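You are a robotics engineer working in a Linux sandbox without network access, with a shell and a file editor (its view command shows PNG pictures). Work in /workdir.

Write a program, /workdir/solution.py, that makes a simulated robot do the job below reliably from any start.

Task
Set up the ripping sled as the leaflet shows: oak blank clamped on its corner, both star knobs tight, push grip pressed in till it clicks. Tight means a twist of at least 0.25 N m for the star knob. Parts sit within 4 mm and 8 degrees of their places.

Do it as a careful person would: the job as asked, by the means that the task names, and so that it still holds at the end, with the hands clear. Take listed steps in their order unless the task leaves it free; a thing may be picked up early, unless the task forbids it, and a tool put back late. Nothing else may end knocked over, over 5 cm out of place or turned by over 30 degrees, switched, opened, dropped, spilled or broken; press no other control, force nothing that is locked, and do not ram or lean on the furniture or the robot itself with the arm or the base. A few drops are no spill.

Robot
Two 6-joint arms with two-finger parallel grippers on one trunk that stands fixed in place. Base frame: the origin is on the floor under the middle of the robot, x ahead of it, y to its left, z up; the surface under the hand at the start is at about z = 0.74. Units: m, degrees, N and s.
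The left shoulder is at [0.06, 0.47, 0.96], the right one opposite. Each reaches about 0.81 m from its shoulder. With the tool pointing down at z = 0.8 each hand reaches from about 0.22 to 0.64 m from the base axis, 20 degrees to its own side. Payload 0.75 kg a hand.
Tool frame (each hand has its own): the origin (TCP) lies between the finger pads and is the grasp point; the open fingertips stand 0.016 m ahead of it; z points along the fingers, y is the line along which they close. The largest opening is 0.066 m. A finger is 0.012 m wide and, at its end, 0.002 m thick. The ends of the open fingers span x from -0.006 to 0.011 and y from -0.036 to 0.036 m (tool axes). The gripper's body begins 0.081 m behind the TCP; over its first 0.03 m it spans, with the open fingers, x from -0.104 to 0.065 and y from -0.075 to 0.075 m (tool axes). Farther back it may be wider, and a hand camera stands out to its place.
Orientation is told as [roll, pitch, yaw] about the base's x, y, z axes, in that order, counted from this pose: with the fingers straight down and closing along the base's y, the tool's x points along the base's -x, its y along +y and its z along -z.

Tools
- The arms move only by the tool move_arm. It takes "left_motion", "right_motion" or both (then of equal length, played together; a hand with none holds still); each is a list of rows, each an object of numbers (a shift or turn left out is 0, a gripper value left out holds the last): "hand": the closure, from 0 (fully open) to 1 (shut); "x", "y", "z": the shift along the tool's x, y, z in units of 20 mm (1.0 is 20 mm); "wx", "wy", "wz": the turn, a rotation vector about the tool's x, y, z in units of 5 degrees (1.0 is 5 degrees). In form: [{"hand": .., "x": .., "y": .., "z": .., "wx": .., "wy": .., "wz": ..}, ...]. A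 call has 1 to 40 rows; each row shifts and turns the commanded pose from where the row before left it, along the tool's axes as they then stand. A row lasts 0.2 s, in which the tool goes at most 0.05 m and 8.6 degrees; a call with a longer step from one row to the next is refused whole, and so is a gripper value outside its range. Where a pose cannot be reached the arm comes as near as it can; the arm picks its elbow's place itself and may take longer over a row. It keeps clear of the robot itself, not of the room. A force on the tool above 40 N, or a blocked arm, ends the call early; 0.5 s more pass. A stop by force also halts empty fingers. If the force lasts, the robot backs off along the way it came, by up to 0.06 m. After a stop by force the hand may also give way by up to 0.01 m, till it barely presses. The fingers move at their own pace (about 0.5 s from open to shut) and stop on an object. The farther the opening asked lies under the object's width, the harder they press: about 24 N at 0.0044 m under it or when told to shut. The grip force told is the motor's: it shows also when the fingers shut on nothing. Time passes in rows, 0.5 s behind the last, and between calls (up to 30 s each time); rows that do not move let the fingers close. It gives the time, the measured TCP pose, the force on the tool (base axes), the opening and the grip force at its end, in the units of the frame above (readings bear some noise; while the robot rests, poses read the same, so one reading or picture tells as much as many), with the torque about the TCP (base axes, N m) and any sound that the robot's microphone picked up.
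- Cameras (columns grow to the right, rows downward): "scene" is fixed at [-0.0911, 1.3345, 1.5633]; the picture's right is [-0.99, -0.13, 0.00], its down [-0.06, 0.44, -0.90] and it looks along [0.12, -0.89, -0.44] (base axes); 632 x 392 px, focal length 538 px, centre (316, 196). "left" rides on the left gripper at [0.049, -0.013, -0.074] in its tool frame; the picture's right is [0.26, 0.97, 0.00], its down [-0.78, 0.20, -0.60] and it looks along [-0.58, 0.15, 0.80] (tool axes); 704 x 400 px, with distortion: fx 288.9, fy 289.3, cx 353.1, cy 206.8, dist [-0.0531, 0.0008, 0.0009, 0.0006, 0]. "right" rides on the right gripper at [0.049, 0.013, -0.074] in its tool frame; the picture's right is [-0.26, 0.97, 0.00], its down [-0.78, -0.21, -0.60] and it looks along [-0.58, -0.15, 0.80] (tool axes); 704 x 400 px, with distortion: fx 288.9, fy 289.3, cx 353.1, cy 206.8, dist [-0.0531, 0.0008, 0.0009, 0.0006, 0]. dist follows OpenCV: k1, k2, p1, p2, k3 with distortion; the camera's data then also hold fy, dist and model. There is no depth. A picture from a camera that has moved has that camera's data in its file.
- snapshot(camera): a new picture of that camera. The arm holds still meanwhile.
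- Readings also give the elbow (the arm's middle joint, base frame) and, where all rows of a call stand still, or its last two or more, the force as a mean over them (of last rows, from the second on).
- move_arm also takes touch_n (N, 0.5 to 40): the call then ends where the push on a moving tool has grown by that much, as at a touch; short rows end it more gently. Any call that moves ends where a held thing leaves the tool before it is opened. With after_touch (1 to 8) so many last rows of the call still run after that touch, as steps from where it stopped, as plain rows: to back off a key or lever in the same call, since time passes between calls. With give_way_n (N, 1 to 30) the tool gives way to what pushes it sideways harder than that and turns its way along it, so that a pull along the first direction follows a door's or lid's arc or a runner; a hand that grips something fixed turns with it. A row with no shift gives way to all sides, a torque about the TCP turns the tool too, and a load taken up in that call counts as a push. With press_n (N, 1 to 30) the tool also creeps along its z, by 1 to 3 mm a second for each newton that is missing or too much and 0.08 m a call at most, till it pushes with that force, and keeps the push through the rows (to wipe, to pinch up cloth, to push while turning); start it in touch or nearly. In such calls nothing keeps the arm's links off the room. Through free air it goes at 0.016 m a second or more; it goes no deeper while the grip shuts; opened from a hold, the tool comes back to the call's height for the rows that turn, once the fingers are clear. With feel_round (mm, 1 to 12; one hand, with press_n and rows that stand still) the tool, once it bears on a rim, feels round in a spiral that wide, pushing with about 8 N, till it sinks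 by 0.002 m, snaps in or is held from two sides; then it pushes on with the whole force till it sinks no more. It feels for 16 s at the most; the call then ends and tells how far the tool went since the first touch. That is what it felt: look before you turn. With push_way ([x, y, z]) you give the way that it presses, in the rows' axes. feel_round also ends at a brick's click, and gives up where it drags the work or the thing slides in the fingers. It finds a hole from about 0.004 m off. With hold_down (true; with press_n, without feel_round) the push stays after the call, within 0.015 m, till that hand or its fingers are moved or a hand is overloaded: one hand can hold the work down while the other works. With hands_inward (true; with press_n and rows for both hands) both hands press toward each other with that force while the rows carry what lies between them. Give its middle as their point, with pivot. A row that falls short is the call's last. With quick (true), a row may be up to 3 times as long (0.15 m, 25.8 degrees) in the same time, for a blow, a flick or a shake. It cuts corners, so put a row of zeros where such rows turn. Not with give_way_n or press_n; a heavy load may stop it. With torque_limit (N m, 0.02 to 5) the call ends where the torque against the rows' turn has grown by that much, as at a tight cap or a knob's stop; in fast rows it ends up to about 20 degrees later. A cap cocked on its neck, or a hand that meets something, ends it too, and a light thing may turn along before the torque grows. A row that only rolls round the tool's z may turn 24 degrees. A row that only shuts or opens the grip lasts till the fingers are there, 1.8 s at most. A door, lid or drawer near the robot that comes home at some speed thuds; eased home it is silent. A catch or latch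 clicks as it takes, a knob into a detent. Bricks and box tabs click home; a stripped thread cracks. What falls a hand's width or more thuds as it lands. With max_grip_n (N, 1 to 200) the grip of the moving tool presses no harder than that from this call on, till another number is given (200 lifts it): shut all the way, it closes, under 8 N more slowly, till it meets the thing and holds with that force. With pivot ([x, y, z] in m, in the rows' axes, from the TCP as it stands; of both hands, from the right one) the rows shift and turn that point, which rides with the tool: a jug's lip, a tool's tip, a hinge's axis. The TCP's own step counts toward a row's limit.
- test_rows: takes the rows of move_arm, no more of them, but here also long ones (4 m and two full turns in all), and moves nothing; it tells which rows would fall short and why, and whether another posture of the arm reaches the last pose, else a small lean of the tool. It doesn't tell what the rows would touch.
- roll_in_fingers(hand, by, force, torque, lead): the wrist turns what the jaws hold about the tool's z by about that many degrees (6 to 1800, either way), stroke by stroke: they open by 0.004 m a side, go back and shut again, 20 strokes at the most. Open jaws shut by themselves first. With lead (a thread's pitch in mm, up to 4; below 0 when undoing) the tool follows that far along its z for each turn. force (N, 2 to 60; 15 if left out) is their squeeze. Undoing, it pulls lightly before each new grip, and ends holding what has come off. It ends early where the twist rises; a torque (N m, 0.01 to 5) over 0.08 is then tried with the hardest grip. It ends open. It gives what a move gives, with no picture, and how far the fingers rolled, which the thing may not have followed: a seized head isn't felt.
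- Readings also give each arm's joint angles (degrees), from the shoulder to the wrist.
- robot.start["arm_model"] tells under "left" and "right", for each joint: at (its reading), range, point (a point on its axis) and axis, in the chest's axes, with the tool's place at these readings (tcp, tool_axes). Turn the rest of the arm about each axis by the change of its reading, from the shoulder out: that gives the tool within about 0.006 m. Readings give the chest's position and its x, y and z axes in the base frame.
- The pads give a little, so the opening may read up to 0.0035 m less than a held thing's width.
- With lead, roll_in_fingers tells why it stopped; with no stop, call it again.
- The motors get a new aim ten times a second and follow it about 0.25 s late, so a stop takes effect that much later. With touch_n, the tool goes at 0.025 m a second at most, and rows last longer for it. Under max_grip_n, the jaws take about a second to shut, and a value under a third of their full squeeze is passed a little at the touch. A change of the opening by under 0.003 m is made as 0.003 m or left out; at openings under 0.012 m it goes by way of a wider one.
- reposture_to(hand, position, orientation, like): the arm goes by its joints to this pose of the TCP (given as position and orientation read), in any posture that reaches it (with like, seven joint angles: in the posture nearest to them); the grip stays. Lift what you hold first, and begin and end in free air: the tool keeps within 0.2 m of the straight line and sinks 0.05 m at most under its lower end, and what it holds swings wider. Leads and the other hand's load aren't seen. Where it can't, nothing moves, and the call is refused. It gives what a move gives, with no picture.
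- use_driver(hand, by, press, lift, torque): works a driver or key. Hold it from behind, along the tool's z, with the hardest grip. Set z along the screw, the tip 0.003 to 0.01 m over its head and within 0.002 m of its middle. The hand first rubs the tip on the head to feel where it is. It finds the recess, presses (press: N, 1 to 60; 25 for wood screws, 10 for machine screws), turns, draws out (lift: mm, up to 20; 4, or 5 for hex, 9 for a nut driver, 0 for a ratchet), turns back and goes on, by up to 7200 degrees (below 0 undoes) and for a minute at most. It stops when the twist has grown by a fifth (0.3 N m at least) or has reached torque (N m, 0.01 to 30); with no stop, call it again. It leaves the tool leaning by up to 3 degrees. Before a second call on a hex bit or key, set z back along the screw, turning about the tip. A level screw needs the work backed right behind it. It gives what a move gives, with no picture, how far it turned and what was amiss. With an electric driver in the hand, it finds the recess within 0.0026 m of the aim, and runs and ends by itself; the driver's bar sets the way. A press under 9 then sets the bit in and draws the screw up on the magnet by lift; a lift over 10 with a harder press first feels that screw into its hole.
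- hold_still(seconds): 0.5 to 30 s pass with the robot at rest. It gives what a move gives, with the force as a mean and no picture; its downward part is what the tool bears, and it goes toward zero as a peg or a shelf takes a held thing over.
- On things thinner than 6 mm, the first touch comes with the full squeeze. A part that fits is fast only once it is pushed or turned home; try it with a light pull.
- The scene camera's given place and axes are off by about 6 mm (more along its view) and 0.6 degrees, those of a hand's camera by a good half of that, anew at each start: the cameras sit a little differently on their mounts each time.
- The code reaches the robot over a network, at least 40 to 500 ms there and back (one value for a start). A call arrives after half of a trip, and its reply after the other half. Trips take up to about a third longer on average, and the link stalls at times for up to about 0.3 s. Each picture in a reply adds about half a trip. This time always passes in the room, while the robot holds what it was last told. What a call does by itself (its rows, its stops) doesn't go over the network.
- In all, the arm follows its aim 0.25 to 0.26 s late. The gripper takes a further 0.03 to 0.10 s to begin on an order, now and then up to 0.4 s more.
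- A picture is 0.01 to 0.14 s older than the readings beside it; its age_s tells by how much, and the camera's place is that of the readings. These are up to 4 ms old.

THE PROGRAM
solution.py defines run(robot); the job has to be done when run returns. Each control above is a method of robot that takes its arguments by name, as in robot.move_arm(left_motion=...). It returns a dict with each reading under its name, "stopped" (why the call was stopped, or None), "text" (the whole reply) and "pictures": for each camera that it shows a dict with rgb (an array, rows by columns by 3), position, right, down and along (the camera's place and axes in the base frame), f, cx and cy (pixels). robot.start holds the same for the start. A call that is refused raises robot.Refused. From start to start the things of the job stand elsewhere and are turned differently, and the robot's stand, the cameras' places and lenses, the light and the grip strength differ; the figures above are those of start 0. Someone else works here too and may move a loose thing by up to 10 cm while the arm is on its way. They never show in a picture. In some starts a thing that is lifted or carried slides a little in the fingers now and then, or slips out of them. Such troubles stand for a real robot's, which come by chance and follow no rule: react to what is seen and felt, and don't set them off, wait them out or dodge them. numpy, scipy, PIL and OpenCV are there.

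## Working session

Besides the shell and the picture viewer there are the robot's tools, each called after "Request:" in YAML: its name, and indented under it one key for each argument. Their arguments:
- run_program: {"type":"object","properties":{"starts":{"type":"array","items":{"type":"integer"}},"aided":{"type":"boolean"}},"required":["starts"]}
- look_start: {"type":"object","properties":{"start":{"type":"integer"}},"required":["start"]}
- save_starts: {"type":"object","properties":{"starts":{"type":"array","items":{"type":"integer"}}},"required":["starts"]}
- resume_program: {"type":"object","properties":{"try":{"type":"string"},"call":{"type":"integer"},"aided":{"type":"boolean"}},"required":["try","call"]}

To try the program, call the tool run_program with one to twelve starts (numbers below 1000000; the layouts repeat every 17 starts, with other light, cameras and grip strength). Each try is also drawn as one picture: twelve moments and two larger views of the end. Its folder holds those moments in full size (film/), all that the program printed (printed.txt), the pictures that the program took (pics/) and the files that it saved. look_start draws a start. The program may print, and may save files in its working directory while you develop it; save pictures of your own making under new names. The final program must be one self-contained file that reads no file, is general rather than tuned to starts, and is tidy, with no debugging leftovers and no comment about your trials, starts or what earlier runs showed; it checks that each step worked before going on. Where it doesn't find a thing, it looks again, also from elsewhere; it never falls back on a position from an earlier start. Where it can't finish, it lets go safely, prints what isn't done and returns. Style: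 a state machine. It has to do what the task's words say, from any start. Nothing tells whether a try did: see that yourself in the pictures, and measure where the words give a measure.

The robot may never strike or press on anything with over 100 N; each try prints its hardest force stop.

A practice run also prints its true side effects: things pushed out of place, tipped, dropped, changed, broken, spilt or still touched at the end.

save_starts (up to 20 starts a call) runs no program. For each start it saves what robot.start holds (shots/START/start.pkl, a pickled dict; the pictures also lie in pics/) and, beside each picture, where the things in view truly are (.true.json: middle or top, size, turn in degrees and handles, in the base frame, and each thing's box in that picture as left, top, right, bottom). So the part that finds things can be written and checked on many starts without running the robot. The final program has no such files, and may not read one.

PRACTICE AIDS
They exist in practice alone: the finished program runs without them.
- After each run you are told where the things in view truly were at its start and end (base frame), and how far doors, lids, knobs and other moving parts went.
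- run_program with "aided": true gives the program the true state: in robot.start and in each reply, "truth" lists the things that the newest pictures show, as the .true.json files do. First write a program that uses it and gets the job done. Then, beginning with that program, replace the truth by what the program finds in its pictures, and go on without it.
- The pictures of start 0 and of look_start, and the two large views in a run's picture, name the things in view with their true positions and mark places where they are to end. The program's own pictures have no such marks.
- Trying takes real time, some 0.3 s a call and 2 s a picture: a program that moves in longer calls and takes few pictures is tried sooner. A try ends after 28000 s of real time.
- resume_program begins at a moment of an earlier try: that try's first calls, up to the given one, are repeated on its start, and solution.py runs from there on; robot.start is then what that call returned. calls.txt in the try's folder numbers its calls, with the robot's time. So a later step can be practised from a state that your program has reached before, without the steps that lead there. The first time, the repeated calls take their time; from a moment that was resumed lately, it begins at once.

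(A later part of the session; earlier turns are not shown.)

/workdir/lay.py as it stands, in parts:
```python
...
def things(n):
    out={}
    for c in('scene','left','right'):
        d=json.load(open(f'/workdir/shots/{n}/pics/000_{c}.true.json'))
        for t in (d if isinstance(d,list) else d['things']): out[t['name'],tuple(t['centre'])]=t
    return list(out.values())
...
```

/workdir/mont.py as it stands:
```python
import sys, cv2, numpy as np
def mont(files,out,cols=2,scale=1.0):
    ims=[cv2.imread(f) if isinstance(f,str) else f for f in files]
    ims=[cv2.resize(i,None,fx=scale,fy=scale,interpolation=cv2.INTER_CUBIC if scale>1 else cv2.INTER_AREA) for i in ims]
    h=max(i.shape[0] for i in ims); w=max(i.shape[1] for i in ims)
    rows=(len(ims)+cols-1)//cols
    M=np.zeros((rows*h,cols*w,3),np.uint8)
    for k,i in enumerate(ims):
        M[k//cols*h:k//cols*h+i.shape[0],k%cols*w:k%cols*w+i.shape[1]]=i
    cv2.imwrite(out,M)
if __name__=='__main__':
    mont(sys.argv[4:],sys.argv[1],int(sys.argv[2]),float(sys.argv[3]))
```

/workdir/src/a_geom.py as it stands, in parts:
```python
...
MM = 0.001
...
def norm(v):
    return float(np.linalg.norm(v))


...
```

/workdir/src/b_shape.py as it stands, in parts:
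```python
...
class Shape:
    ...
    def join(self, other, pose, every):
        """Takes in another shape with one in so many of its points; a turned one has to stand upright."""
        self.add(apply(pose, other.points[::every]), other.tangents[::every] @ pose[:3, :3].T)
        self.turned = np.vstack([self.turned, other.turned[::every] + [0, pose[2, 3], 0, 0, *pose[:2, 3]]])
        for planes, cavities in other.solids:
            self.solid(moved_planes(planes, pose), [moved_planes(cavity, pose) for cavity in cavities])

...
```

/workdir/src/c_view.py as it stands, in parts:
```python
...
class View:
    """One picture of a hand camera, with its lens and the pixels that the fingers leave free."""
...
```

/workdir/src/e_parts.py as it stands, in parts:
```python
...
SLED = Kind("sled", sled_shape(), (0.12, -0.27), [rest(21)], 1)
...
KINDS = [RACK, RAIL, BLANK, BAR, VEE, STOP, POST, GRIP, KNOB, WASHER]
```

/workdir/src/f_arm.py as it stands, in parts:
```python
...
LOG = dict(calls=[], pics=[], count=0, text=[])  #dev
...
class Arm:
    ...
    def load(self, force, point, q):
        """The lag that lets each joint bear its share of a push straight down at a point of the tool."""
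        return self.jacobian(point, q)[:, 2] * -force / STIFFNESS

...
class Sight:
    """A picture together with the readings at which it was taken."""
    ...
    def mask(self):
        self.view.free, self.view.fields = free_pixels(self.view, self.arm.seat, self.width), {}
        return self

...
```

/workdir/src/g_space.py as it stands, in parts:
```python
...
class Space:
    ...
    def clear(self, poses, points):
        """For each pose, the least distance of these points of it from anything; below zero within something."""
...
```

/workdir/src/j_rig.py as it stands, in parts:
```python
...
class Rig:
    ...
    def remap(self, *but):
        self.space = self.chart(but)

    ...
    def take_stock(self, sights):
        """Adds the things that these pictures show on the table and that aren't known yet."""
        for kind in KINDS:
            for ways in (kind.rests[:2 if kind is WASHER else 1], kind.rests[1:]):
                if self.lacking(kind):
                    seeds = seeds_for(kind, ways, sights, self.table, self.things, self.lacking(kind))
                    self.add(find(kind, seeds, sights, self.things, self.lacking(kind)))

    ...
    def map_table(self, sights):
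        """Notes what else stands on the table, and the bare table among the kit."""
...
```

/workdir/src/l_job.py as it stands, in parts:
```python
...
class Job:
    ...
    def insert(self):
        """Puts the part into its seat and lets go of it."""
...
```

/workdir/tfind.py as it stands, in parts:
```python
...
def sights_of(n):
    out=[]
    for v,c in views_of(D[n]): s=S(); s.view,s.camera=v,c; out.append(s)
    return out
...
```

```bash
cd /workdir; cat src/k_hands.py
```

```text
from j_rig import *


# ---------------------------------------------------------------- handling

PITCH = 1.25 * MM
TIGHT = 0.25


class Hands(Rig):
    """The motions that the job is made of."""

    def opening(self, hold, tool, most):
        """The widest opening, up to so much over the part's width, at which the hand can come and go."""
        poses = np.array([shift(*hold.way_out(tool) * way) @ tool for way in mm(0, 10, 22, 35)])
        widths = np.minimum(hold.width + np.arange(most, SLACK - MM, -4 * MM), OPEN)
        return max(widths, key=lambda width: min(self.space.gripper(poses, width).min(), 4 * MM))

    def approach(self, thing, hold, tool, sights=None):
        """Brings the open fingers to just short of a part, by a last look if there are earlier ones."""
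        arm, around = hold.arm, self.chart([thing])
        whole, self.space = self.space, around
        width, out = self.opening(hold, tool, 24 * MM), hold.way_out(tool)
        above = max((apply(thing.pose, thing.kind.cloud) - apply(tool, PAD)) @ UP) if out[2] == 1 else 0.02
        self.space = whole
        self.travel(arm, arm.joints(shift(*out * (above + 0.022)) @ tool)[0], width)
        arm.glide(shift(*out * 0.018) @ tool)
        self.space = around
        if sights:
            self.locate(thing, [self.look(arm)] + sights)
            tool = thing.pose @ hold.grasp
        arm.glide(shift(*out * MM) @ tool, 0.006)
        return tool

    def take(self, thing, hold, insist):
        """Takes a thing up; tells False, with nothing touched, if the hold doesn't suit the way it turns out to lie."""
        arm, planned = hold.arm, thing.pose @ hold.grasp
        self.use(arm)
        sights = self.view(arm, thing, planned[:3, :3])
        self.locate(thing, sights)
        tool = thing.pose @ hold.grasp
        before, now = strain(hold, self.chart([thing]), np.array([planned, tool]), Planner.LIFT)
        if now > before + 2 and not insist:
            return False
        tool = self.approach(thing, hold, tool, sights)
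        arm.settle(tool, PAD, MM, 1.3 * MM)
        if thing.kind is WASHER and apply(thing.pose, WASHER.cloud)[:, 2].max() < self.table + 5 * MM:
            arm.bear(2, PAD)
        self.grasp(thing, hold)
        thing.place(self.in_fingers(thing, hold), arm)
        hold.width = hold.least
        arm.glide(shift(z=Planner.LIFT) @ arm.pose())
        self.check_grip(thing, hold)
        return True

    def grasp(self, thing, hold):
        arm = hold.arm
        arm.grip(0)
        say("   grip", arm.width / MM, "of", hold.least / MM, "tool moved", gap(thing.pose @ hold.grasp, arm.pose()) / U6)  #dev
        if not hold.least - 4.5 * MM < arm.width < hold.width + 4 * MM:
            self.withdraw(hold)
            raise Trouble(f"the fingers missed the {thing.kind.name}")

    def in_fingers(self, thing, hold):
        """A thing's pose once the fingers have squared it up between them."""
        pad = hold.arm.pose() @ shift(*PAD)
        off = gap(pad, thing.pose @ hold.grasp @ shift(*PAD)) * [1, 0, 1, 0, 1, 0]
        return pad @ nudge(off) @ inv(hold.shut @ shift(*PAD))

    def check_grip(self, thing, hold):
        if hold.arm.width < max(hold.width - 12 * MM, 4 * MM):
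            raise Lost(thing)

    def release(self, hold):
        hold.arm.sync()
        hold.arm.grip(self.opening(hold, hold.arm.pose(), 12 * MM))

    def withdraw(self, hold):
        """Opens the fingers and takes them off the part."""
        self.release(hold)
        tool = hold.arm.pose()
        hold.arm.glide(shift(*hold.way_out(tool) * 0.035) @ tool, 0.01)
        self.remap()

    def hover(self, thing, hold, pose):
        """Brings a held part high over a pose, and looks how it sits in the fingers."""
        arm = hold.arm
        q, spare = arm.joints(np.array([shift(z=z) @ pose @ inv(thing.local) for z in mm(55, 40, 20)]))
        self.travel(arm, q[np.argmax(np.r_[spare[:-1] > 6 * MM, True])])
        self.check_grip(thing, hold)
        sight = self.look(arm)
        self.behold(thing, sight)
        return sight

    def lower(self, thing, goal, floor):
        """Lowers a held part, steering it gently, till it is so high over its goal or bears on something; gives its height."""
        arm, aim = thing.carrier, apply(goal, thing.kind.middle)
        while thing.middle[2] > aim[2] + floor:
            before, askew = thing.middle, rotvec(goal[:3, :3] @ thing.pose[:3, :3].T)
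            aside = unit((aim - before)[:2]) * np.clip(norm((aim - before)[:2]) - 0.7 * MM, 0, 1.2 * MM)
            turn = frame(rot(unit(askew) * np.clip(norm(askew) - 0.7 * DEG, 0, DEG)))
            down = min(4 * MM, before[2] - aim[2] - floor + 2 * MM)
            arm.follow([shift(*before + [*aside, -down]) @ turn @ shift(*-before) @ arm.pose()], 0.003)
            if thing.middle[2] > before[2] - MM:
                arm.bear(4, thing.local[:3, 3])
            say("      lower", (thing.middle - aim) / MM, gap(goal, thing.pose)[3:] / DEG, arm.slack() / DEG)  #dev
            if thing.middle[2] > before[2] - MM:
                break
        return thing.middle[2] - aim[2]

    def set_down(self, thing, hold, target):
        """Puts a held thing on the table."""
        arm = hold.arm
        arm.glide(shift(z=6 * MM) @ target @ inv(thing.local), 0.008)
        arm.settle(shift(z=4 * MM) @ target @ inv(thing.local), PAD, 2 * MM, 3 * MM, 3)
        height = self.lower(thing, target, -3 * MM)
        say("   set down", gap(target, thing.pose) / U6)  #dev
        if height > 5 * MM:
            self.bare[footprints([thing], self.table, 0.01)] = False
            raise Trouble("the spot on the table isn't free")
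        thing.place(shift(*(thing.middle - apply(target, thing.kind.middle))[:2]) @ target)
        self.withdraw(hold)

    def enter(self, thing, hold, seat, seated, aside):
        """Lines a held part up over its seat, which is given in the sled's frame, and starts it in; gives that in the room."""
        arm, goal, over = hold.arm, self.sled.pose @ seated, shift(*aside, seat.depth + 7 * MM)
        for _ in range(3):
            arm.glide(over @ goal @ inv(thing.local), 0.008)
            self.check_grip(thing, hold)
            goal = self.observe(thing, seated)
            if norm(gap(over @ goal, thing.pose) / [1, 1, 2, 12, 12, 12]) < 6 * MM:
                break
        mouth = shift(*aside, seat.depth) @ goal
        arm.settle(mouth @ inv(thing.local), thing.local[:3, 3], 0.4 * MM, 1.5 * MM, 9, 3 * MM)
        arm.drop(thing.pose[2, 3] - mouth[2, 3] + 1.5 * MM)
        say("   entered", (thing.pose - mouth)[:3, 3] / MM)  #dev
        return shift(*aside) @ goal

    def insert(self, thing, hold, seat, seated, aside):
        """Puts a held part into its seat; tells whether it went far enough in to be let go."""
        arm, enough = hold.arm, min(seat.depth - 3.5 * MM, 6 * MM)
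        goal = self.enter(thing, hold, seat, seated, aside)
        if self.lower(thing, goal, seat.ease - MM) > enough and thing.kind not in (WASHER, BLANK):
            arm.feel(8, 3)
            self.gauge.loosen(3 * MM, DEG)
            say("   felt", (thing.middle - apply(goal, thing.kind.middle)) / MM)  #dev
            self.lower(thing, shift(*(thing.pose - goal)[:2, 3]) @ goal, seat.ease - MM)
        self.check_grip(thing, hold)
        goal = self.observe(thing, seated)
        off = thing.middle - apply(goal, thing.kind.middle)
        say("   IN" if off[2] < enough else "   NOT IN", off / MM, gap(goal, thing.pose)[3:] / DEG)  #dev
        if thing.kind is BLANK and off[2] < enough:
            arm.settle(goal @ inv(thing.local), thing.local[:3, 3], 1.2 * MM, 2 * MM, 4)
        self.park(self.other(arm))
        return off[2] < enough

    def start_thread(self, thing, hold, seat, seated, aside):
        """Sets a held knob on its stud and turns it with a light push; tells whether the thread has caught it."""
        arm, point = hold.arm, apply(thing.local, mm(0, 0, 18))
        goal = self.enter(thing, hold, seat, seated, aside)
        self.lower(thing, goal, seat.depth)
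        arm.bear(3, point)
        say("   bears", (thing.pose - goal)[:3, 3] / MM)  #dev
        seat.turned = self.orbit(arm, point, 60 * DEG, 0.01, 3)
        say("   threaded", (thing.pose - goal)[:3, 3] / MM)  #dev
        if arm.is_held(point):
            return True
        self.orbit(arm, point, -seat.turned - 8 * DEG, 0.01)
        return False

    def push_home(self, thing, seat):
        """Presses on the top of a seated part with the shut fingertips till it clicks; tells whether it did."""
        self.remap(thing)
        top, pushes = apply(self.sled.pose @ seat.pose, [0, 0, thing.kind.cloud[:, 2].max()]), []
        tips = mm((-1.3, 0, 16), (8.4, 0, 16))
        for arm, yaw, tilt in itertools.product(self.arms, circle(12), np.arange(-48, 49, 6) * DEG):
            turn = rot_z(heading(top - arm.shoulder) + yaw) @ rot_y(tilt) @ DOWN
            point = tips[(tips @ turn[2]).argmin()] if tilt else tips.mean(0)
            hold = Hold(arm, thing.kind, inv(thing.pose) @ frame(turn, top - turn @ point), 0.0, 0)
            hold.cost = strain(hold, self.space, thing.pose @ hold.grasp, 0.04) + 2 * abs(math.sin(yaw))
            pushes.append((hold, point))
        hold, point = min(pushes, key=lambda push: push[0].cost)
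        if hold.cost == np.inf:
            raise Trouble(f"no hand can press on the {thing.kind.name}")
        arm = hold.arm
        self.use(arm)
        self.locate(thing, self.view(arm, thing, (thing.pose @ hold.grasp)[:3, :3]))
        tool = thing.pose @ hold.grasp
        self.travel(arm, arm.joints(shift(z=0.025) @ tool)[0], 0.0)
        arm.glide(shift(z=4 * MM) @ tool, 0.006)
        arm.settle(shift(z=3 * MM) @ tool, point, 0.8 * MM, 2 * MM)
        arm.glide(shift(z=-MM) @ tool, 0.003)
        self.link.heard = ""
        for force in (4, 8, 13, 18, 24, 30, 34):
            arm.bear(force, point)
            off = apply(arm.pose(), point) - apply(tool, point)
            say("   push", force, off / MM, np.array(arm.readings["wrist_force"]))  #dev
            if self.link.heard or norm(off[:2]) > 7 * MM:
                break
        clicked = bool(self.link.heard)
        arm.sync()
        arm.glide(shift(z=0.03) @ arm.pose())
        self.gauge.loosen(2 * MM, DEG)
        return clicked

    def orbit(self, arm, point, angle, pace, force=0, **options):
        """Turns the hand clockwise round the upright through a point of it; gives how far it went before any stop."""
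        done = 0.0
        while abs(angle - done) > 3 * DEG:
            step = float(np.clip(angle - done, -65 * DEG, 65 * DEG))
            start, axis = arm.pose(), shift(*apply(arm.pose(), point))
            poses = [axis @ frame(rot_z(-a)) @ inv(axis) @ start for a in np.linspace(0, step, 8)[1:]]
            stopped = arm.follow(poses, pace, force, **options)
            went = -rotvec(arm.pose()[:3, :3] @ start[:3, :3].T)[2]
            say("      orbit", went / DEG, (apply(arm.pose(), point) - axis[:3, 3]) / MM, arm.slack() / DEG, "twist", self.twist(arm), stopped and self.link.reply["stopped"][:90])  #dev
            done += went
            if stopped or abs(went) < abs(step) / 2:
                break
        return done

    def twist(self, arm):
        """The torque against a clockwise turn, as the wrist's last joint feels it."""
        along = arm.chain(arm.q)[:3, 2]
        return float(np.array(arm.readings["ft_torque"]) @ along / along[2])

    def spot_knob(self, thing, sights, rise):
        """Sets the place of a knob on its stud by pictures, given how sure its height is; tells whether it is there."""
        pose = thing.pose
        starts = [pose @ frame(rot_z(a)) for a in np.arange(0, 60, 15) * DEG]
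        match = best(lay_over(KNOB, start, resting(KNOB, start, 2, 10, rise, 0.5), sights, bodies(self.things, thing),
                              (6, 4, 2, 1.2, 0.8)) for start in starts)
        say("   knob", match.score, match.count, gap(pose, match.pose)[:3] / MM)  #dev
        shown("knob", (KNOB, match.pose))  #dev
        if match.merit > 0.42:
            thing.place(frame(pose[:3, :3], match.pose[:3, 3]), self.gauge)
        return match.merit > 0.42

    def regrip(self, thing, hold, pose):
        """Takes a knob on its stud anew; gives the knob's axis as a point of the tool."""
        arm, tool, axis = hold.arm, pose @ hold.grasp, shift(*pose[:3, 3])
        thing.place(pose, self.gauge)
        back = rotvec(tool[:3, :3] @ arm.pose()[:3, :3].T)[2] % (2 * math.pi)
        off = gap(axis @ frame(rot_z(back)) @ inv(axis) @ arm.pose(), tool)
        near = norm(off[:3]) < 6 * MM and norm(off[3:]) < 6 * DEG and back < 270 * DEG
        if near:
            arm.follow([axis @ frame(rot_z(a - back)) @ inv(axis) @ tool for a in np.linspace(0, back, 25)[1:]], 0.03)
        if not near or not self.spot_knob(thing, [self.look(arm)], 0.8):
            self.leave()
            self.use(arm)
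            sights = self.view(arm, thing, tool[:3, :3])
            if self.fix(sights[0], 21) is None:
                self.regain(arm)
            if not (self.spot_knob(thing, sights, 0.8) or self.spot_knob(thing, self.tour(arm, thing.middle, CLOSE_VIEWS), 3)):
                raise Lost(thing)
            self.approach(thing, hold, thing.pose @ hold.grasp)
            self.spot_knob(thing, [self.look(arm)], 0.8)
        arm.settle(thing.pose @ hold.grasp, PAD, MM, 1.5 * MM, 4)
        self.grasp(thing, hold)
        return apply(inv(arm.pose()), apply(self.in_fingers(thing, hold), mm(0, 0, 18)))

    def tighten(self, arm, point):
        """Turns a knob on by small steps, bearing down so that the sled stays; gives how far, and the twist at the end."""
        arm.bear(8, point)
        turned, twists = 0.0, [0.0]
        while len(twists) < 15 and min(twists[-2:]) < 2 * TIGHT:
            turned += self.orbit(arm, point, 3.5 * DEG, 0.005, 8)
            twists.append(self.twist(arm))
        return turned, min(twists[-2:])

    def leave(self):
        """Lifts both hands clear of whatever they are close to."""
        self.remap()
        for arm in self.arms:
            if self.space.gripper(arm.pose(), arm.width) < 12 * MM:
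                arm.glide(shift(z=0.035) @ arm.pose(), 0.01)
```

```bash
cd /workdir; cat src/l_job.py src/z_dev.py; cat lg.sh show.py t3.py
```

```text
from k_hands import *


# ---------------------------------------------------------------- the job

def pair(kind, x, y, z, depth, **more):
    return [Seat(kind, x, side * y, z, depth, **more) for side in (1, -1)]


def leaflet():
    """The leaflet's steps in their order, each with its seats."""
    return [pair(VEE, -32, 70, -8, 8), pair(STOP, -32, 129, -14, 14), [Seat(GRIP, 38, 0, -12.8, 13)],
            pair(POST, 44, 70, -13, 13), [Seat(BLANK, -32, 0, 29, 30, roll=45)], pair(BAR, 10, 70, 50, 26),
            pair(WASHER, 10, 70, 66, 10, ease=4), pair(KNOB, 10, 70, 67.5, 8.5, ease=7.3, sweep=4)]


# Where to aim beside a seat's middle, try after try, in millimetres.
ROSETTE = mm((0, 0), (0, 0), (0, 1.3), (0, -1.3), (1.3, 0), (-1.3, 0))


class Job:
    """The state machine. Each state is a method that gives the next one."""

    MOST_TROUBLES = 10
    MOST_STATES = 900

    def __init__(self, robot):
        self.rig, self.steps = Hands(robot), leaflet()
        self.foreman = Foreman(self.rig, self.steps)
        self.plan, self.seat, self.trouble, self.missed = Plan(), None, None, None
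        self.troubles = self.doubts = self.tries = self.searches = 0

    def run(self, state):
        for _ in range(self.MOST_STATES):
            say(state.__name__.upper(), "t", round(LOG.get("clock", 0)))  #dev
            keep(self, state)  #dev
            try:
                state = state()
            except Trouble as trouble:
                say("TROUBLE", trouble)  #dev
                self.trouble, self.troubles = trouble, self.troubles + 1
                state = self.recover if self.troubles <= self.MOST_TROUBLES else None
            if state is None:
                break
        self.finish()

    def open_seats(self):
        return next(filter(None, ([seat for seat in step if not seat.done] for step in self.steps)), [])

    def survey(self):
        """Finds the sled, sets the arms by it, and finds the parts and what else stands on the table."""
        sights = self.rig.calibrate()
        self.rig.take_stock(sights)
        self.rig.map_table(sights)
        return self.choose

    def choose(self):
        """Settles what is to be done next."""
        seats, foreman = self.open_seats(), self.foreman
        if not seats:
            return None
        self.seat, self.tries = next((seat for seat in seats if seat.thing), seats[0]), 0
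        if self.seat.thing:
            return self.click if self.seat.kind is GRIP else self.tighten if self.seat.tight else self.screw
        if self.missed or not foreman.loose(self.seat.kind):
            return self.seek
        self.plan = foreman.rescue() or foreman.deliver(seats) or foreman.unblock(self.seat.kind)
        if self.plan is None:
            self.plan = Plan()
            raise Lost(foreman.loose(self.seat.kind)[0])
        tell_plan(self.plan)  #dev
        return self.fetch

    def seek(self):
        """Looks for a part that is missing."""
        kind, spot = self.missed or (self.seat.kind, None)
        self.missed, self.searches = None, self.searches + 1
        if not self.rig.seek(kind, spot, self.searches - 1):
            raise Trouble(f"a {kind.name} isn't to be found")
        return self.choose

    def fetch(self):
        """Takes the part up."""
        plan = self.plan
        self.foreman.shunned.append(plan.thing.pose @ plan.hold.grasp)
        if self.rig.take(plan.thing, plan.hold, self.doubts > 1):
            self.doubts = 0
            return self.carry
        self.foreman.shunned.pop()
        self.doubts += 1
        return self.choose

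    def carry(self):
        """Brings the part over its goal; plans anew if it has slid in the fingers or the sled has moved."""
        rig, plan = self.rig, self.plan
        thing, hold, sled = plan.thing, plan.hold, rig.sled.pose
        over = shift(z=plan.seat.depth if plan.seat else 0)
        sight = rig.hover(thing, hold, over @ plan.target)
        if plan.seat and thing.kind is not BLANK and rig.fix(sight, 21) is None:
            rig.regain(hold.arm)
            rig.hover(thing, hold, over @ rig.sled.pose @ inv(sled) @ plan.target)
        if plan.seat:
            plan.target = rig.sled.pose @ inv(sled) @ plan.target
        slid = gap(hold.shut, inv(thing.local))
        if norm(slid[3:]) > 7 * DEG or norm(slid[:3]) > 5 * MM or norm(gap(sled, rig.sled.pose)[:2]) > 8 * MM:
            hold.grasp = hold.shut = inv(thing.local)
            hold.cost = 0.0
            seats = next(step for step in self.steps if step[0].kind is thing.kind)
            planner = self.foreman.planner(thing)
            other = planner.way([hold], plan.seat) if plan.seat else planner.indirect([hold], seats[0])
            if other.hold:
                self.plan = other
                tell_plan(self.plan)  #dev
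                return self.carry
        return self.insert if plan.seat else self.set_down

    def set_down(self):
        """Puts the part on the table, to be taken anew."""
        self.rig.set_down(self.plan.thing, self.plan.hold, self.plan.target)
        return self.choose

    def insert(self):
        """Puts the part into its seat and lets go of it."""
        rig, plan = self.rig, self.plan
        thing, hold, self.seat = plan.thing, plan.hold, plan.seat
        self.seated, aside = inv(rig.sled.pose) @ plan.target, ROSETTE[self.tries % len(ROSETTE)]
        self.tries, rig.link.heard = self.tries + 1, ""
        put_in = rig.start_thread if thing.kind is KNOB else rig.insert
        if not put_in(thing, hold, plan.seat, self.seated, aside) and not (thing.kind is GRIP and rig.link.heard):
            if self.tries > len(ROSETTE):
                raise Trouble(f"the {thing.kind.name} doesn't go in")
            hold.arm.sync()
            hold.arm.glide(shift(z=plan.seat.depth + 0.01 + (plan.target - thing.pose)[2, 3]) @ hold.arm.pose(), 0.006)
            plan.target = rig.sled.pose @ self.seated
            return self.carry
        thing.place(thing.pose, rig.gauge)
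        rig.withdraw(hold)
        if thing.kind is KNOB:
            self.seat.thing = thing
            return self.screw
        return self.check

    def check(self):
        """Looks whether the part sits in its seat; if it doesn't, it counts as loose again."""
        rig, plan = self.rig, self.plan
        clicked = plan.thing.kind is GRIP and bool(rig.link.heard)
        if not rig.is_seated(plan.hold.arm, plan.thing, self.seated) and not clicked:
            raise Trouble(f"the {plan.thing.kind.name} isn't in its seat")
        self.seat.thing = plan.thing
        return self.click if plan.thing.kind is GRIP and not clicked else self.tick

    def tick(self):
        """Ticks the seat off."""
        say("DONE", self.seat.kind.name)  #dev
        self.seat.done, self.foreman.shunned = True, []
        self.troubles = self.searches = 0
        return self.choose

    def click(self):
        """Presses the push grip in till it clicks."""
        if not self.rig.push_home(self.seat.thing, self.seat):
            raise Trouble("the push grip hasn't clicked")
        return self.tick

    def take_knob(self):
        """Takes hold of the knob on its stud for a stroke; gives the hold, the stroke's angle and the knob's axis."""
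        rig, seat = self.rig, self.seat
        if seat.stroke is None:
            seat.stroke = self.foreman.planner(seat.thing).stroke(seat)
            say("STROKE", seat.stroke[0].arm.side, seat.stroke[1] / DEG, float(seat.stroke[0].cost), "tilt", math.degrees(math.acos(-seat.stroke[0].grasp[2, 2])))  #dev
        hold, angle = seat.stroke
        pose, height = rig.sled.pose @ seat.pose, max(seat.ease - PITCH * seat.turned / (2 * math.pi), 0)
        return hold, angle, rig.regrip(seat.thing, hold, frame(pose[:3, :3], [*seat.thing.pose[:2, 3], pose[2, 3] + height]))

    def screw(self):
        """Gives the knob one stroke."""
        rig, seat = self.rig, self.seat
        hold, angle, point = self.take_knob()
        hold.arm.bear(2, point)
        went = rig.orbit(hold.arm, point, angle, 0.02, 2, torque_limit=0.2)
        seat.turned += went
        say("   turned", seat.turned / DEG)  #dev
        rig.release(hold)
        if seat.turned * PITCH / (2 * math.pi) > 2 * seat.ease:
            raise Trouble("the star knob doesn't get tight")
        return self.tighten if went < angle - 4 * DEG else self.screw

    def tighten(self):
        """Turns the knob on till it is tight. The other knob, if that was tight before, is then tried once more."""
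        rig, seat = self.rig, self.seat
        hold, _, point = self.take_knob()
        went, twist = rig.tighten(hold.arm, point)
        seat.turned += went
        say("   TWIST", twist, "after", went / DEG, "in all", seat.turned / DEG)  #dev
        rig.release(hold)
        if twist < 1.6 * TIGHT:
            return self.screw
        rig.leave()
        if seat.ease - PITCH * seat.turned / (2 * math.pi) > 3 * MM:
            raise Trouble("the star knob binds before it is down")
        for twin in self.steps[-1]:
            twin.done = twin.done and seat.tight
        seat.tight = True
        return self.tick

    def recover(self):
        """Gets the hands free after a trouble, and forgets a thing that was lost."""
        rig, trouble = self.rig, self.trouble
        if rig.sled is None or len(rig.things) == 1:
            return self.survey
        lost = trouble.thing if isinstance(trouble, Lost) else None
        for arm in rig.arms:
            arm.sync()
            load = rig.load(arm)
            if load and (load is lost or arm.width < 4 * MM):
                lost = load
            elif load:
                arm.glide(shift(z=0.03) @ arm.pose(), 0.008)
                self.plan.hold.grasp, self.plan.hold.cost = inv(load.local), 0.0
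                plan = self.foreman.planner(load).indirect([self.plan.hold], self.seat if self.seat.kind is load.kind else
                                                           next(step[0] for step in self.steps if step[0].kind is load.kind))
                self.plan, self.tries = plan if plan.hold else self.plan, 0
                return self.carry
            elif arm.hand > 0.9 and arm.width > 4 * MM:
                arm.grip(min(arm.width + 12 * MM, OPEN))
        if lost in rig.things:
            self.missed = lost.kind, lost.middle
            rig.things.remove(lost)
            for step in self.steps:
                for seat in step:
                    if seat.thing is lost:
                        seat.thing, seat.done, seat.tight = None, False, False
        rig.leave()
        return self.choose

    def finish(self):
        """Lets go of all, takes the hands away, and tells what isn't done."""
        rig = self.rig
        try:
            for arm in rig.arms:
                if rig.load(arm):
                    rig.lower(rig.load(arm), shift(z=rig.table), 0)
                    rig.load(arm).place(rig.load(arm).pose)
                if arm.hand > 0.9:
                    arm.grip(min(arm.width + 12 * MM, OPEN))
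            rig.leave()
            for arm in rig.arms:
                rig.park(arm)
        except Trouble as trouble:
            print("The hands couldn't be taken away:", trouble)
        undone = [seat.kind.name for step in self.steps for seat in step if not seat.done]
        print(f"Not done: {', '.join(undone)} ({self.trouble})" if undone else "The sled is set up.")


def run(robot):
    return debug(robot)  #dev
    job = Job(robot)
    job.run(job.survey)
import pickle, io, time, traceback, os  #dev
ALL = {kind.name: kind for kind in KINDS + [SLED]}  #dev
RESUME = None  #dev
class Saver(pickle.Pickler):  #dev
    def persistent_id(self, o):  #dev
        if isinstance(o, Kind): return o.name  #dev
        if isinstance(o, (Space, Trouble, Sight)): return "none"  #dev
        if isinstance(o, dict) and "pictures" in o: return "reply"  #dev
        if o is LOG["robot"]: return "robot"  #dev
        if o is LOG.get("clutter") or o is LOG.get("bare"): return "clutter" if o is LOG["clutter"] else "bare"  #dev
class Loader(pickle.Unpickler):  #dev
    def persistent_load(self, name): return ALL.get(name) or LOG.get(name)  #dev
    def find_class(self, module, name): return globals()[name] if name in globals() and name[0].isupper() else super().find_class(module, name)  #dev
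def flat(o):  #dev
    return type(o).__name__, o.__dict__  #dev
def rebuild(name):  #dev
    return globals()[name].__new__(globals()[name])  #dev
def keep(job, state):  #dev
    import sys, types  #dev
    module = sys.modules.setdefault(Job.__module__, types.ModuleType(Job.__module__)); module.__dict__.update({k: v for k, v in globals().items() if isinstance(v, type)})  #dev
    LOG["clutter"], LOG["bare"] = job.rig.clutter, job.rig.bare  #dev
    f = io.BytesIO(); Saver(f).dump(job); LOG.setdefault("keeps", {})[LOG["count"]] = (state.__name__, f.getvalue())  #dev
def tell_plan(plan):  #dev
    tilt = lambda T: round(math.degrees(math.acos(min(1, -T[2, 2]))))  #dev
    say("PLAN", plan.thing.kind.name, plan.thing.middle / MM, plan.hold.arm.side, "tilt", tilt(plan.thing.pose @ plan.hold.grasp), ">" if plan.seat else "~", tilt(plan.target @ plan.hold.grasp), "pad", apply(plan.hold.grasp, PAD) / MM, "cost", float(plan.cost), "to", plan.target[:3, 3] / MM)  #dev
def debug(robot):  #dev
    LOG["robot"], LOG["reply"] = robot, robot.start; t0 = time.process_time()  #dev
    if not RESUME:  #dev
        job = Job(robot); state = job.survey  #dev
    else:  #dev
        old = pickle.load(open(f"/workdir/runs/{RESUME[0]}/log.pkl", "rb")); LOG.update(clutter=old["clutter"], bare=old["bare"], count=RESUME[1])  #dev
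        name, data = old["keeps"][RESUME[1]]; job = Loader(io.BytesIO(data)).load(); job.rig.remap(); state = getattr(job, RESUME[2] if len(RESUME) > 2 else name)  #dev
    try:  #dev
        job.run(state)  #dev
    except Exception:  #dev
        say("CRASH", traceback.format_exc())  #dev
    finally:  #dev
        say("END cpu", round(time.process_time() - t0), "t", round(LOG.get("clock", 0)))  #dev
        del LOG["robot"], LOG["reply"]; pickle.dump(LOG, open("log.pkl", "wb")); open("log.txt", "w").write("\n".join(LOG["text"]) + "\n")  #dev
        print("\n".join(line[:150] for line in LOG["text"] if any(w in line for w in ("TROUBLE", "END", "NOT IN", "REFUSED", "SLID", "TWIST")) ) + "".join(line[-700:] for line in LOG["text"] if "CRASH" in line))  #dev
#!/bin/bash
# lg.sh RUN a b [grep -v pattern]
awk -v a=$2 -v b=$3 '{n=substr($1,2)+0; if(n>=a&&n<=b) print}' runs/$1/log.txt | grep -Ev "${4:-XXXX}" | sed -E 's/ +/ /g; s/\[ /[/g; s/ \]/]/g' | cut -c1-${W:-170}
"""show.py RUN n1,n2,tag,... [cols] [scale] [crop]"""
from dev import *
from e_parts import *
K={k.name:k for k in KINDS+[SLED]}
log=pickle.load(open('runs/'+sys.argv[1]+'/log.pkl','rb'))
tags=sys.argv[2].split(','); ims=[]; first=min(c['n'] for c in log['calls']+log['pics'])-1
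import glob
for d in log['pics']:
    if d['tag'] in tags or str(d['n']) in tags:
        if 'jpg' in d: bgr=cv2.imdecode(d['jpg'],1)
        else:
            import json
            f=min(glob.glob(f"runs/{sys.argv[1]}/pics/*_{d['side']}.json"),key=lambda f:norm(np.array(json.load(open(f))['position'])-d['meta']['position'])); bgr=cv2.imread(f[:-4]+'png')
        v=View(dict(d['meta'],rgb=bgr[...,::-1])); v.free=free_pixels(v,d['seat'],d['w'])
        im=draw(v,[(K[k].shape,inv(d['cam'])@P) for k,P in d['items']] if 'raw' not in tags else [],float(sys.argv[4]) if len(sys.argv)>4 else 1,.65,eval(sys.argv[5]) if len(sys.argv)>5 else (100,0,604,300))
        cv2.putText(im,f"{d['n']} {d['tag']}",(5,18),0,.6,(0,0,255),2); ims.append(im)
mont(ims,'v/a.png',int(sys.argv[3]) if len(sys.argv)>3 else 3)
from dev import *
import f_arm
from l_job import *
K={k.name:k for k in KINDS+[SLED]}
class R:
    def __init__(s,n): s.start=pickle.load(open(f'shots/{n}/start.pkl','rb'))
tl=lambda T:round(math.degrees(math.acos(min(1,-T[2,2]))))
for n in map(int,sys.argv[1:]):
    W=pickle.load(open(f'v/world{n}.pkl','rb')); job=Job(R(n)); rig=job.rig; rig.things=things=[Thing(K[k],p) for k,p in W['things']]; rig.sled=things[0]
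    rig.clutter=W['H']*~(footprints(things,.74,.012)&(W['H']<.03)); fp=footprints(things,.74,.008); hull=np.zeros(fp.shape,np.uint8); cv2.fillConvexPoly(hull,cv2.convexHull(np.argwhere(fp)[:,::-1].astype(np.int32)),1)
    rig.bare=(W['bare']|footprints(things[1:],.74,.012))&(cv2.dilate(hull,np.ones((13,13)))>0); t0=time.time(); txt=''; F=job.foreman
    for it in range(40):
        seats=job.open_seats()
        if not seats: break
        if not F.loose(seats[0].kind): txt+=' none'; seats[0].done=True; continue
        p=F.rescue(); tag='!' if p else ''
        p=p or F.deliver(seats)
        if not p: p=F.unblock(seats[0].kind); tag='U'
        if not p:
            txt+=' NOPLAN-'+seats[0].kind.name[-4:]; t=F.loose(seats[0].kind)[0]; t.place(rig.sled.pose@seats[0].pose); seats[0].thing=t; seats[0].done=True; continue
        txt+=f" {tag}{p.thing.kind.name.split()[-1][:2]}:{p.hold.arm.side[0].upper()}{tl(p.thing.pose@p.hold.grasp)}{'>' if p.seat else '~'}{tl(p.target@p.hold.grasp)}({p.cost:.0f})"
        p.thing.place(p.target)
        if p.seat:
            p.seat.thing=p.thing; p.seat.done=True
            if p.seat.kind is KNOB:
                h,a=F.planner(p.thing).stroke(p.seat); txt+=f"[{h.arm.side[0]}{tl(h.grasp)}x{a/DEG:.0f}({h.cost:.0f})]"
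    print(n,f'{time.time()-t0:.0f}s',txt,flush=True)
```

```bash
cd /workdir; cat t11.py dev.py | head -80; ./lg.sh 021_start110 0 62 | grep -E "found|errors|CHOOSE|mount"; free -m
```

```text
from dev import *
from h_find import *
K={k.name:k for k in KINDS+[SLED]}
class S: pass
def sight_of(d):
    s=S(); s.view=View(dict(d['meta'],rgb=cv2.imdecode(d['jpg'],1)[...,::-1])); s.view.free=free_pixels(s.view,d['seat'],d['w']); s.camera=d['cam']; return s
SE={'vee block':[(-32,70,7),(-32,-70,7)],'end stop':[(-32,129,12),(-32,-129,12)],'push grip':[(38,0,26)],'heel post':[(44,70,24),(44,-70,24)],'blank':[(-32,0,29)]}
if __name__=='__main__':
  log=pickle.load(open('runs/'+sys.argv[1]+'/log.pkl','rb'))
  for d in log['pics']:
    if not int(sys.argv[2])<=d['n']<=int(sys.argv[3]) or d['tag'] not in ('fix','behold','seated'): continue
    s=sight_of(d); P=d['things'][0][1]; A=Shape(); A.join(SLED.shape,np.eye(4),1); oth=[]; allo=[]
    for k,T in d['things'][1:]:
        m=apply(inv(P)@T,K[k].middle); allo.append((K[k].shape,T))
        if any(norm(m-mm(*c))<3.5*MM for c in SE.get(k,[])): A.join(K[k].shape,inv(P)@T,3)
        else: oth.append((K[k].shape,T))
    cov=4*spread(.9,.9,.5,.12,.12,.3)
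    a=fit([(s.view,s.camera,allo)],SLED.shape,P,cov,(5,3,2,1.2,.8,.8)); b=fit([(s.view,s.camera,oth)],A,P,cov,(5,3,2,1.2,.8,.8)); c=roam(s,A,P,cov+spread(5,5,0,0,0,3),oth,21)
    f=lambda m:f"{m.score:.2f} {m.count:3d} {(gap(P,m.pose)/U6)[[0,1,2,5]]}"
    print(d['n'],d['tag'][:4],f(a),'|',f(b),'|',f(c))
import sys,pickle,time
sys.path.insert(0,'/workdir/src')
from d_hand import *
from mont import mont
np.set_printoptions(precision=2,suppress=True,linewidth=200)
U6=np.array([MM,MM,MM,DEG,DEG,DEG])
def given(pic):
    R=np.array([pic['right'],pic['down'],pic['along']]).T; u,_,v=np.linalg.svd(R); return frame(u@v,pic['position'])
def readpose(d,h):
    return frame(Rotation.from_euler('xyz',d[h+'_orientation'],degrees=True).as_matrix()@np.diag([-1.,1,-1]),d[h+'_position'])
def draw(view,items,scale=2,gam=0.7,crop=None,mask=False):
    im=(255*(view.rgb[...,::-1]/255.)**gam).astype(np.uint8)
    if mask: im[view.free==0]=im[view.free==0]//2+np.array([60,0,0],np.uint8)
    im=cv2.resize(im,None,fx=scale,fy=scale,interpolation=cv2.INTER_CUBIC)
    for k,(sh,T) in enumerate(items):
        P,_=sh.outlines(inv(T)[:3,3]); C=apply(T,P); uv=view.pixels(C); ok=view.shows(uv)&(C[:,2]>0.02)
        for j,(s2,T2) in enumerate(items):
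            if j!=k: Ti=inv(T2); ok[ok]&=~s2.hides(apply(Ti,C[ok]),Ti[:3,3])
        for u in uv[ok]: cv2.circle(im,tuple(np.rint(((u+.5)*scale-.5)*16).astype(int).tolist()),10,[(0,255,0),(255,255,0),(0,255,255),(255,0,255)][k%4],-1,cv2.LINE_AA,4)
    if crop is not None:
        x0,y0,x1,y1=crop; im=im[max(0,int(y0*scale)):int(y1*scale),max(0,int(x0*scale)):int(x1*scale)]
    return im
def ortho(view,cam,x0,x1,y0,y1,z,res):
    X,Y=np.meshgrid(np.arange(x1,x0,-res),np.arange(y1,y0,-res),indexing='ij'); C=apply(inv(cam),np.stack([X,Y,X*0+z],-1)); uv=view.pixels(C)
    ok=view.shows(uv)&(C[...,2]>.02)&(np.hypot(C[...,0],C[...,1])<1.8*C[...,2])
    return cv2.remap(view.rgb,uv.astype(np.float32),None,cv2.INTER_CUBIC)*ok[...,None],ok
def views_of(D):
    out=[]
    for d in D['views']:
        v=View(d['pic']); v.free=free_pixels(v,d['seat'],d['w']); out.append((v,d['cam']))
    return out
[14] mount left 0.89
[44] mount right 0.80
[60] errors [array([0.6, -0.5, 0.2, -2.7, -0.8, 0.1]), array([-0.5, -0.6, -0.1, 2.7, -1.2, -4.5])] sled [495.9 29.7 761.]
[60] found rack 0.63 [528.8 -255.5 749.3] lying 0
[60] found washer rail 0.60 [355. -256.3 745.3] lying 0
[60] found blank 0.77 [331.3 43.5 754.4] lying 0
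[60] found clamp bar 0.84 [547.1 274.1 749.] lying 0
[60] found clamp bar 0.84 [652.2 129.7 748.4] lying 0
[60] found vee block 0.82 [435.7 415.3 755.6] lying 0
[60] found vee block 0.78 [313.9 272.3 755.4] lying 0
[60] found end stop 0.83 [368.8 330.7 766.3] lying 0
[60] found end stop 0.79 [571.4 369.2 767.1] lying 0
[60] found heel post 0.66 [607.3 -186.8 778.2] lying 0
[60] found heel post 0.65 [663.6 -211.5 778.9] lying 0
[60] found push grip 0.62 [501.5 -301.5 759.6] lying 0
[60] found star knob 0.71 [381.4 -175.3 752.] lying 0
[60] found star knob 0.65 [333.6 -311. 751.5] lying 0
[60] found washer 0.78 [327.5 -256.4 753.8] lying 0
[60] found washer 0.75 [386.2 -256.9 754.2] lying 0
[60] CHOOSE t 115
               total        used        free      shared  buff/cache   available
Mem:            3984         359        3492          13         355        3624
Swap:              0           0           0
```

```bash
cd /workdir; ./lg.sh 021_start112 0 5000 | grep -nE "SCREW|TIGHTEN|TWIST|turned|DONE|TROUBLE|STROKE" | cut -c1-90 | awk '{printf "%s | ", $0} END{print ""}' | sed -E 's/[0-9]+:\[/[/g' | cut -c1-5000
```

```text
[96] DONE vee block | [128] DONE vee block | [161] DONE end stop | [213] DONE end stop | [285] DONE push grip | [321] DONE heel post | [383] DONE heel post | [437] DONE blank | [469] DONE clamp bar | [528] DONE clamp bar | [557] DONE washer | [594] DONE washer | [627] SCREW t 1210 | [627] STROKE right 120.00 5.00 tilt 36.00 | [638] turned 179.63 | [640] SCREW t 1236 | [647] turned 299.89 | [649] SCREW t 1257 | [659] turned 420.10 | [661] SCREW t 1282 | [669] turned 540.12 | [671] SCREW t 1304 | [679] turned 660.75 | [681] SCREW t 1327 | [689] turned 781.06 | [691] SCREW t 1349 | [698] turned 901.49 | [700] SCREW t 1370 | [710] turned 1021.79 | [712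] SCREW t 1396 | [719] turned 1142.27 | [721] SCREW t 1416 | [730] turned 1262.49 | [732] SCREW t 1440 | [740] turned 1382.86 | [742] SCREW t 1463 | [749] turned 1503.28 | [751] SCREW t 1484 | [758] turned 1623.81 | [760] SCREW t 1505 | [768] turned 1744.39 | [770] SCREW t 1527 | [777] turned 1864.85 | [779] SCREW t 1549 | [786] turned 1985.04 | [788] SCREW t 1570 | [795] turned 2105.16 | [797] SCREW t 1593 | [804] turned 2185.69 | [806] TIGHTEN t 1614 | [825] TWIST 0.36 after 44.53 in all 2230.22 | [827] SCREW t 1650 | [833] turned 2255.78 | [835] TIGHTEN t 1664 | [857] TWIST -0.01 after 44.68 in all 2300.46 | [859] SCREW t 1702 | [873] turned 2386.83 | [875] TIGHTEN t 1732 | [894] TWIST -0.23 after 45.64 in all 2432.46 | [896] SCREW t 1771 | [911] turned 2511.33 | [913] TIGHTEN t 1804 | [941] TWIST 0.03 after 45.71 in all 2557.05 | [943] SCREW t 1856 | [957] turned 2649.62 | [959] TIGHTEN t 1887 | [981] TWIST -0.01 after 45.41 in all 2695.03 | [983] SCREW t 1928 | [998] turned 2760.08 | [1000] TIGHTEN t 1959 | [1008] TWIST 0.58 after 4.94 in all 2765.02 | [1011] DONE star knob | [1037] SCREW t 2034 | [1037] STROKE left 150.00 3.51 tilt 18.00 | [1049] turned 209.62 | [1051] SCREW t 2064 | [1061] turned 359.78 | [1063] SCREW t 2089 | [1071] turned 509.84 | [1073] SCREW t 2112 | [1082] turned 659.67 | [1084] SCREW t 2136 | [1091] turned 683.59 | [1093] TIGHTEN t 2154 | [1115] TWIST -0.07 after 49.48 in all 733.07 | [1117] SCREW t 2192 | [1128] turned 882.88 | [1130] SCREW t 2217 | [1141] turned 1032.93 | [1143] SCREW t 2244 | [1152] turned 1182.65 | [1154] SCREW t 2269 | [1165] turned 1332.85 | [1167] SCREW t 2296 | [1175] turned 1482.73 | [1177] SCREW t 2320 | [1187] turned 1632.83 | [1189] SCREW t 2347 | [1200] turned 1782.52 | [1202] SCREW t 2374 | [1213] turned 1932.42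 | [1215] SCREW t 2400 | [1223] turned 2082.42 | [1225] SCREW t 2423 | [1233] turned 2211.55 | [1235] TIGHTEN t 2445 | [1257] TWIST 0.49 after 41.79 in all 2253.34 | [1260] DONE star knob | [1260] TIGHTEN t 2488 | [1276] TWIST 0.54 after 5.11 in all 2770.14 | [1279] DONE star knob | 
```

```bash
cd /workdir; cat > off.py <<'EOF'
"""offline helpers: load_job(run, call) -> job, log ; sights_of(job, log, a, b)"""
import sys,pickle,time,io,resource
sys.path.insert(0,'/workdir/src')
from l_job import *
import l_job
from mont import mont
ALL={k.name:k for k in KINDS+[SLED]}
rss=lambda:resource.getrusage(resource.RUSAGE_SELF).ru_maxrss//1024
tl=lambda T:round(math.degrees(math.acos(min(1,-T[2,2]))))
def load_log(run): return pickle.load(open(f'/workdir/runs/{run}/log.pkl','rb'))
def load_job(log,call):
    class L(pickle.Unpickler):
        def persistent_load(s,name): return ALL.get(name) or log.get(name)
        def find_class(s,module,name): return getattr(l_job,name) if hasattr(l_job,name) and name[0].isupper() else super().find_class(module,name)
    name,data=log['keeps'][call]; job=L(io.BytesIO(data)).load(); job.rig.remap(); return job
def sight_of(job,d):
    arm=job.rig.arms[d['side']=='right']; s=Sight.__new__(Sight); s.arm,s.q,s.width=arm,d['q'],d['w']
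    s.view=View(dict(d['meta'],rgb=cv2.imdecode(d['jpg'],1)[...,::-1])); return s.mask()
def flush():
    print('\n'.join(LOG['text'])); LOG['text'].clear()
EOF
cat > t13.py <<'EOF'
from off import *
for run in sys.argv[1:]:
    log=load_log(run); n=sorted(log['keeps'])[1]; job=load_job(log,n); rig=job.rig; old=rig.things[1:]; rig.things=rig.things[:1]
    sights=[sight_of(job,d) for d in log['pics'] if d['n']<=n]; was=[l for l in log['text'] if 'found' in l]; del log; t0=time.process_time()
    rig.take_stock(sights); new=list(LOG['text']); LOG['text'].clear(); rig.map_table(sights)
    print(run,len(old),len(rig.things)-1,'rss',rss(),'cpu',round(time.process_time()-t0), 'max dist',max(min(norm(t.middle-o.middle) for o in old if o.kind is t.kind) for t in rig.things[1:])/MM)
    print(' '.join(l.split('found')[1].split('[')[0].split()[-1] for l in was[:16])); print(' '.join(l.split('found')[1].split('[')[0].split()[-1] for l in new))
EOF
./py t13.py 021_start110 021_start105 021_start106 021_start112
```

```text
021_start110 16 16 rss 321 cpu 33 max dist 0.05512589594946973
0.63 0.60 0.77 0.84 0.84 0.82 0.78 0.83 0.79 0.66 0.65 0.62 0.71 0.65 0.78 0.75
0.63 0.59 0.76 0.84 0.84 0.82 0.77 0.83 0.79 0.66 0.65 0.61 0.71 0.65 0.78 0.75
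021_start105 16 16 rss 367 cpu 33 max dist 0.3012091769624275
0.81 0.61 0.74 0.79 0.68 0.76 0.75 0.79 0.75 0.67 0.66 0.73 0.75 0.71 0.79 0.78
0.80 0.61 0.73 0.78 0.68 0.76 0.75 0.79 0.75 0.67 0.66 0.73 0.75 0.71 0.78 0.77
021_start106 16 16 rss 367 cpu 33 max dist 0.09972991287742242
0.82 0.66 0.80 0.81 0.80 0.82 0.78 0.81 0.78 0.82 0.75 0.76 0.76 0.74 0.81 0.80
0.82 0.66 0.80 0.80 0.80 0.82 0.78 0.82 0.77 0.82 0.75 0.75 0.76 0.74 0.80 0.79
021_start112 16 16 rss 367 cpu 36 max dist 0.08781886044336046
0.76 0.63 0.81 0.83 0.82 0.74 0.69 0.78 0.71 0.74 0.73 0.69 0.77 0.71 0.83 0.73
0.76 0.63 0.81 0.83 0.82 0.74 0.69 0.78 0.71 0.74 0.73 0.70 0.76 0.71 0.82 0.73
```

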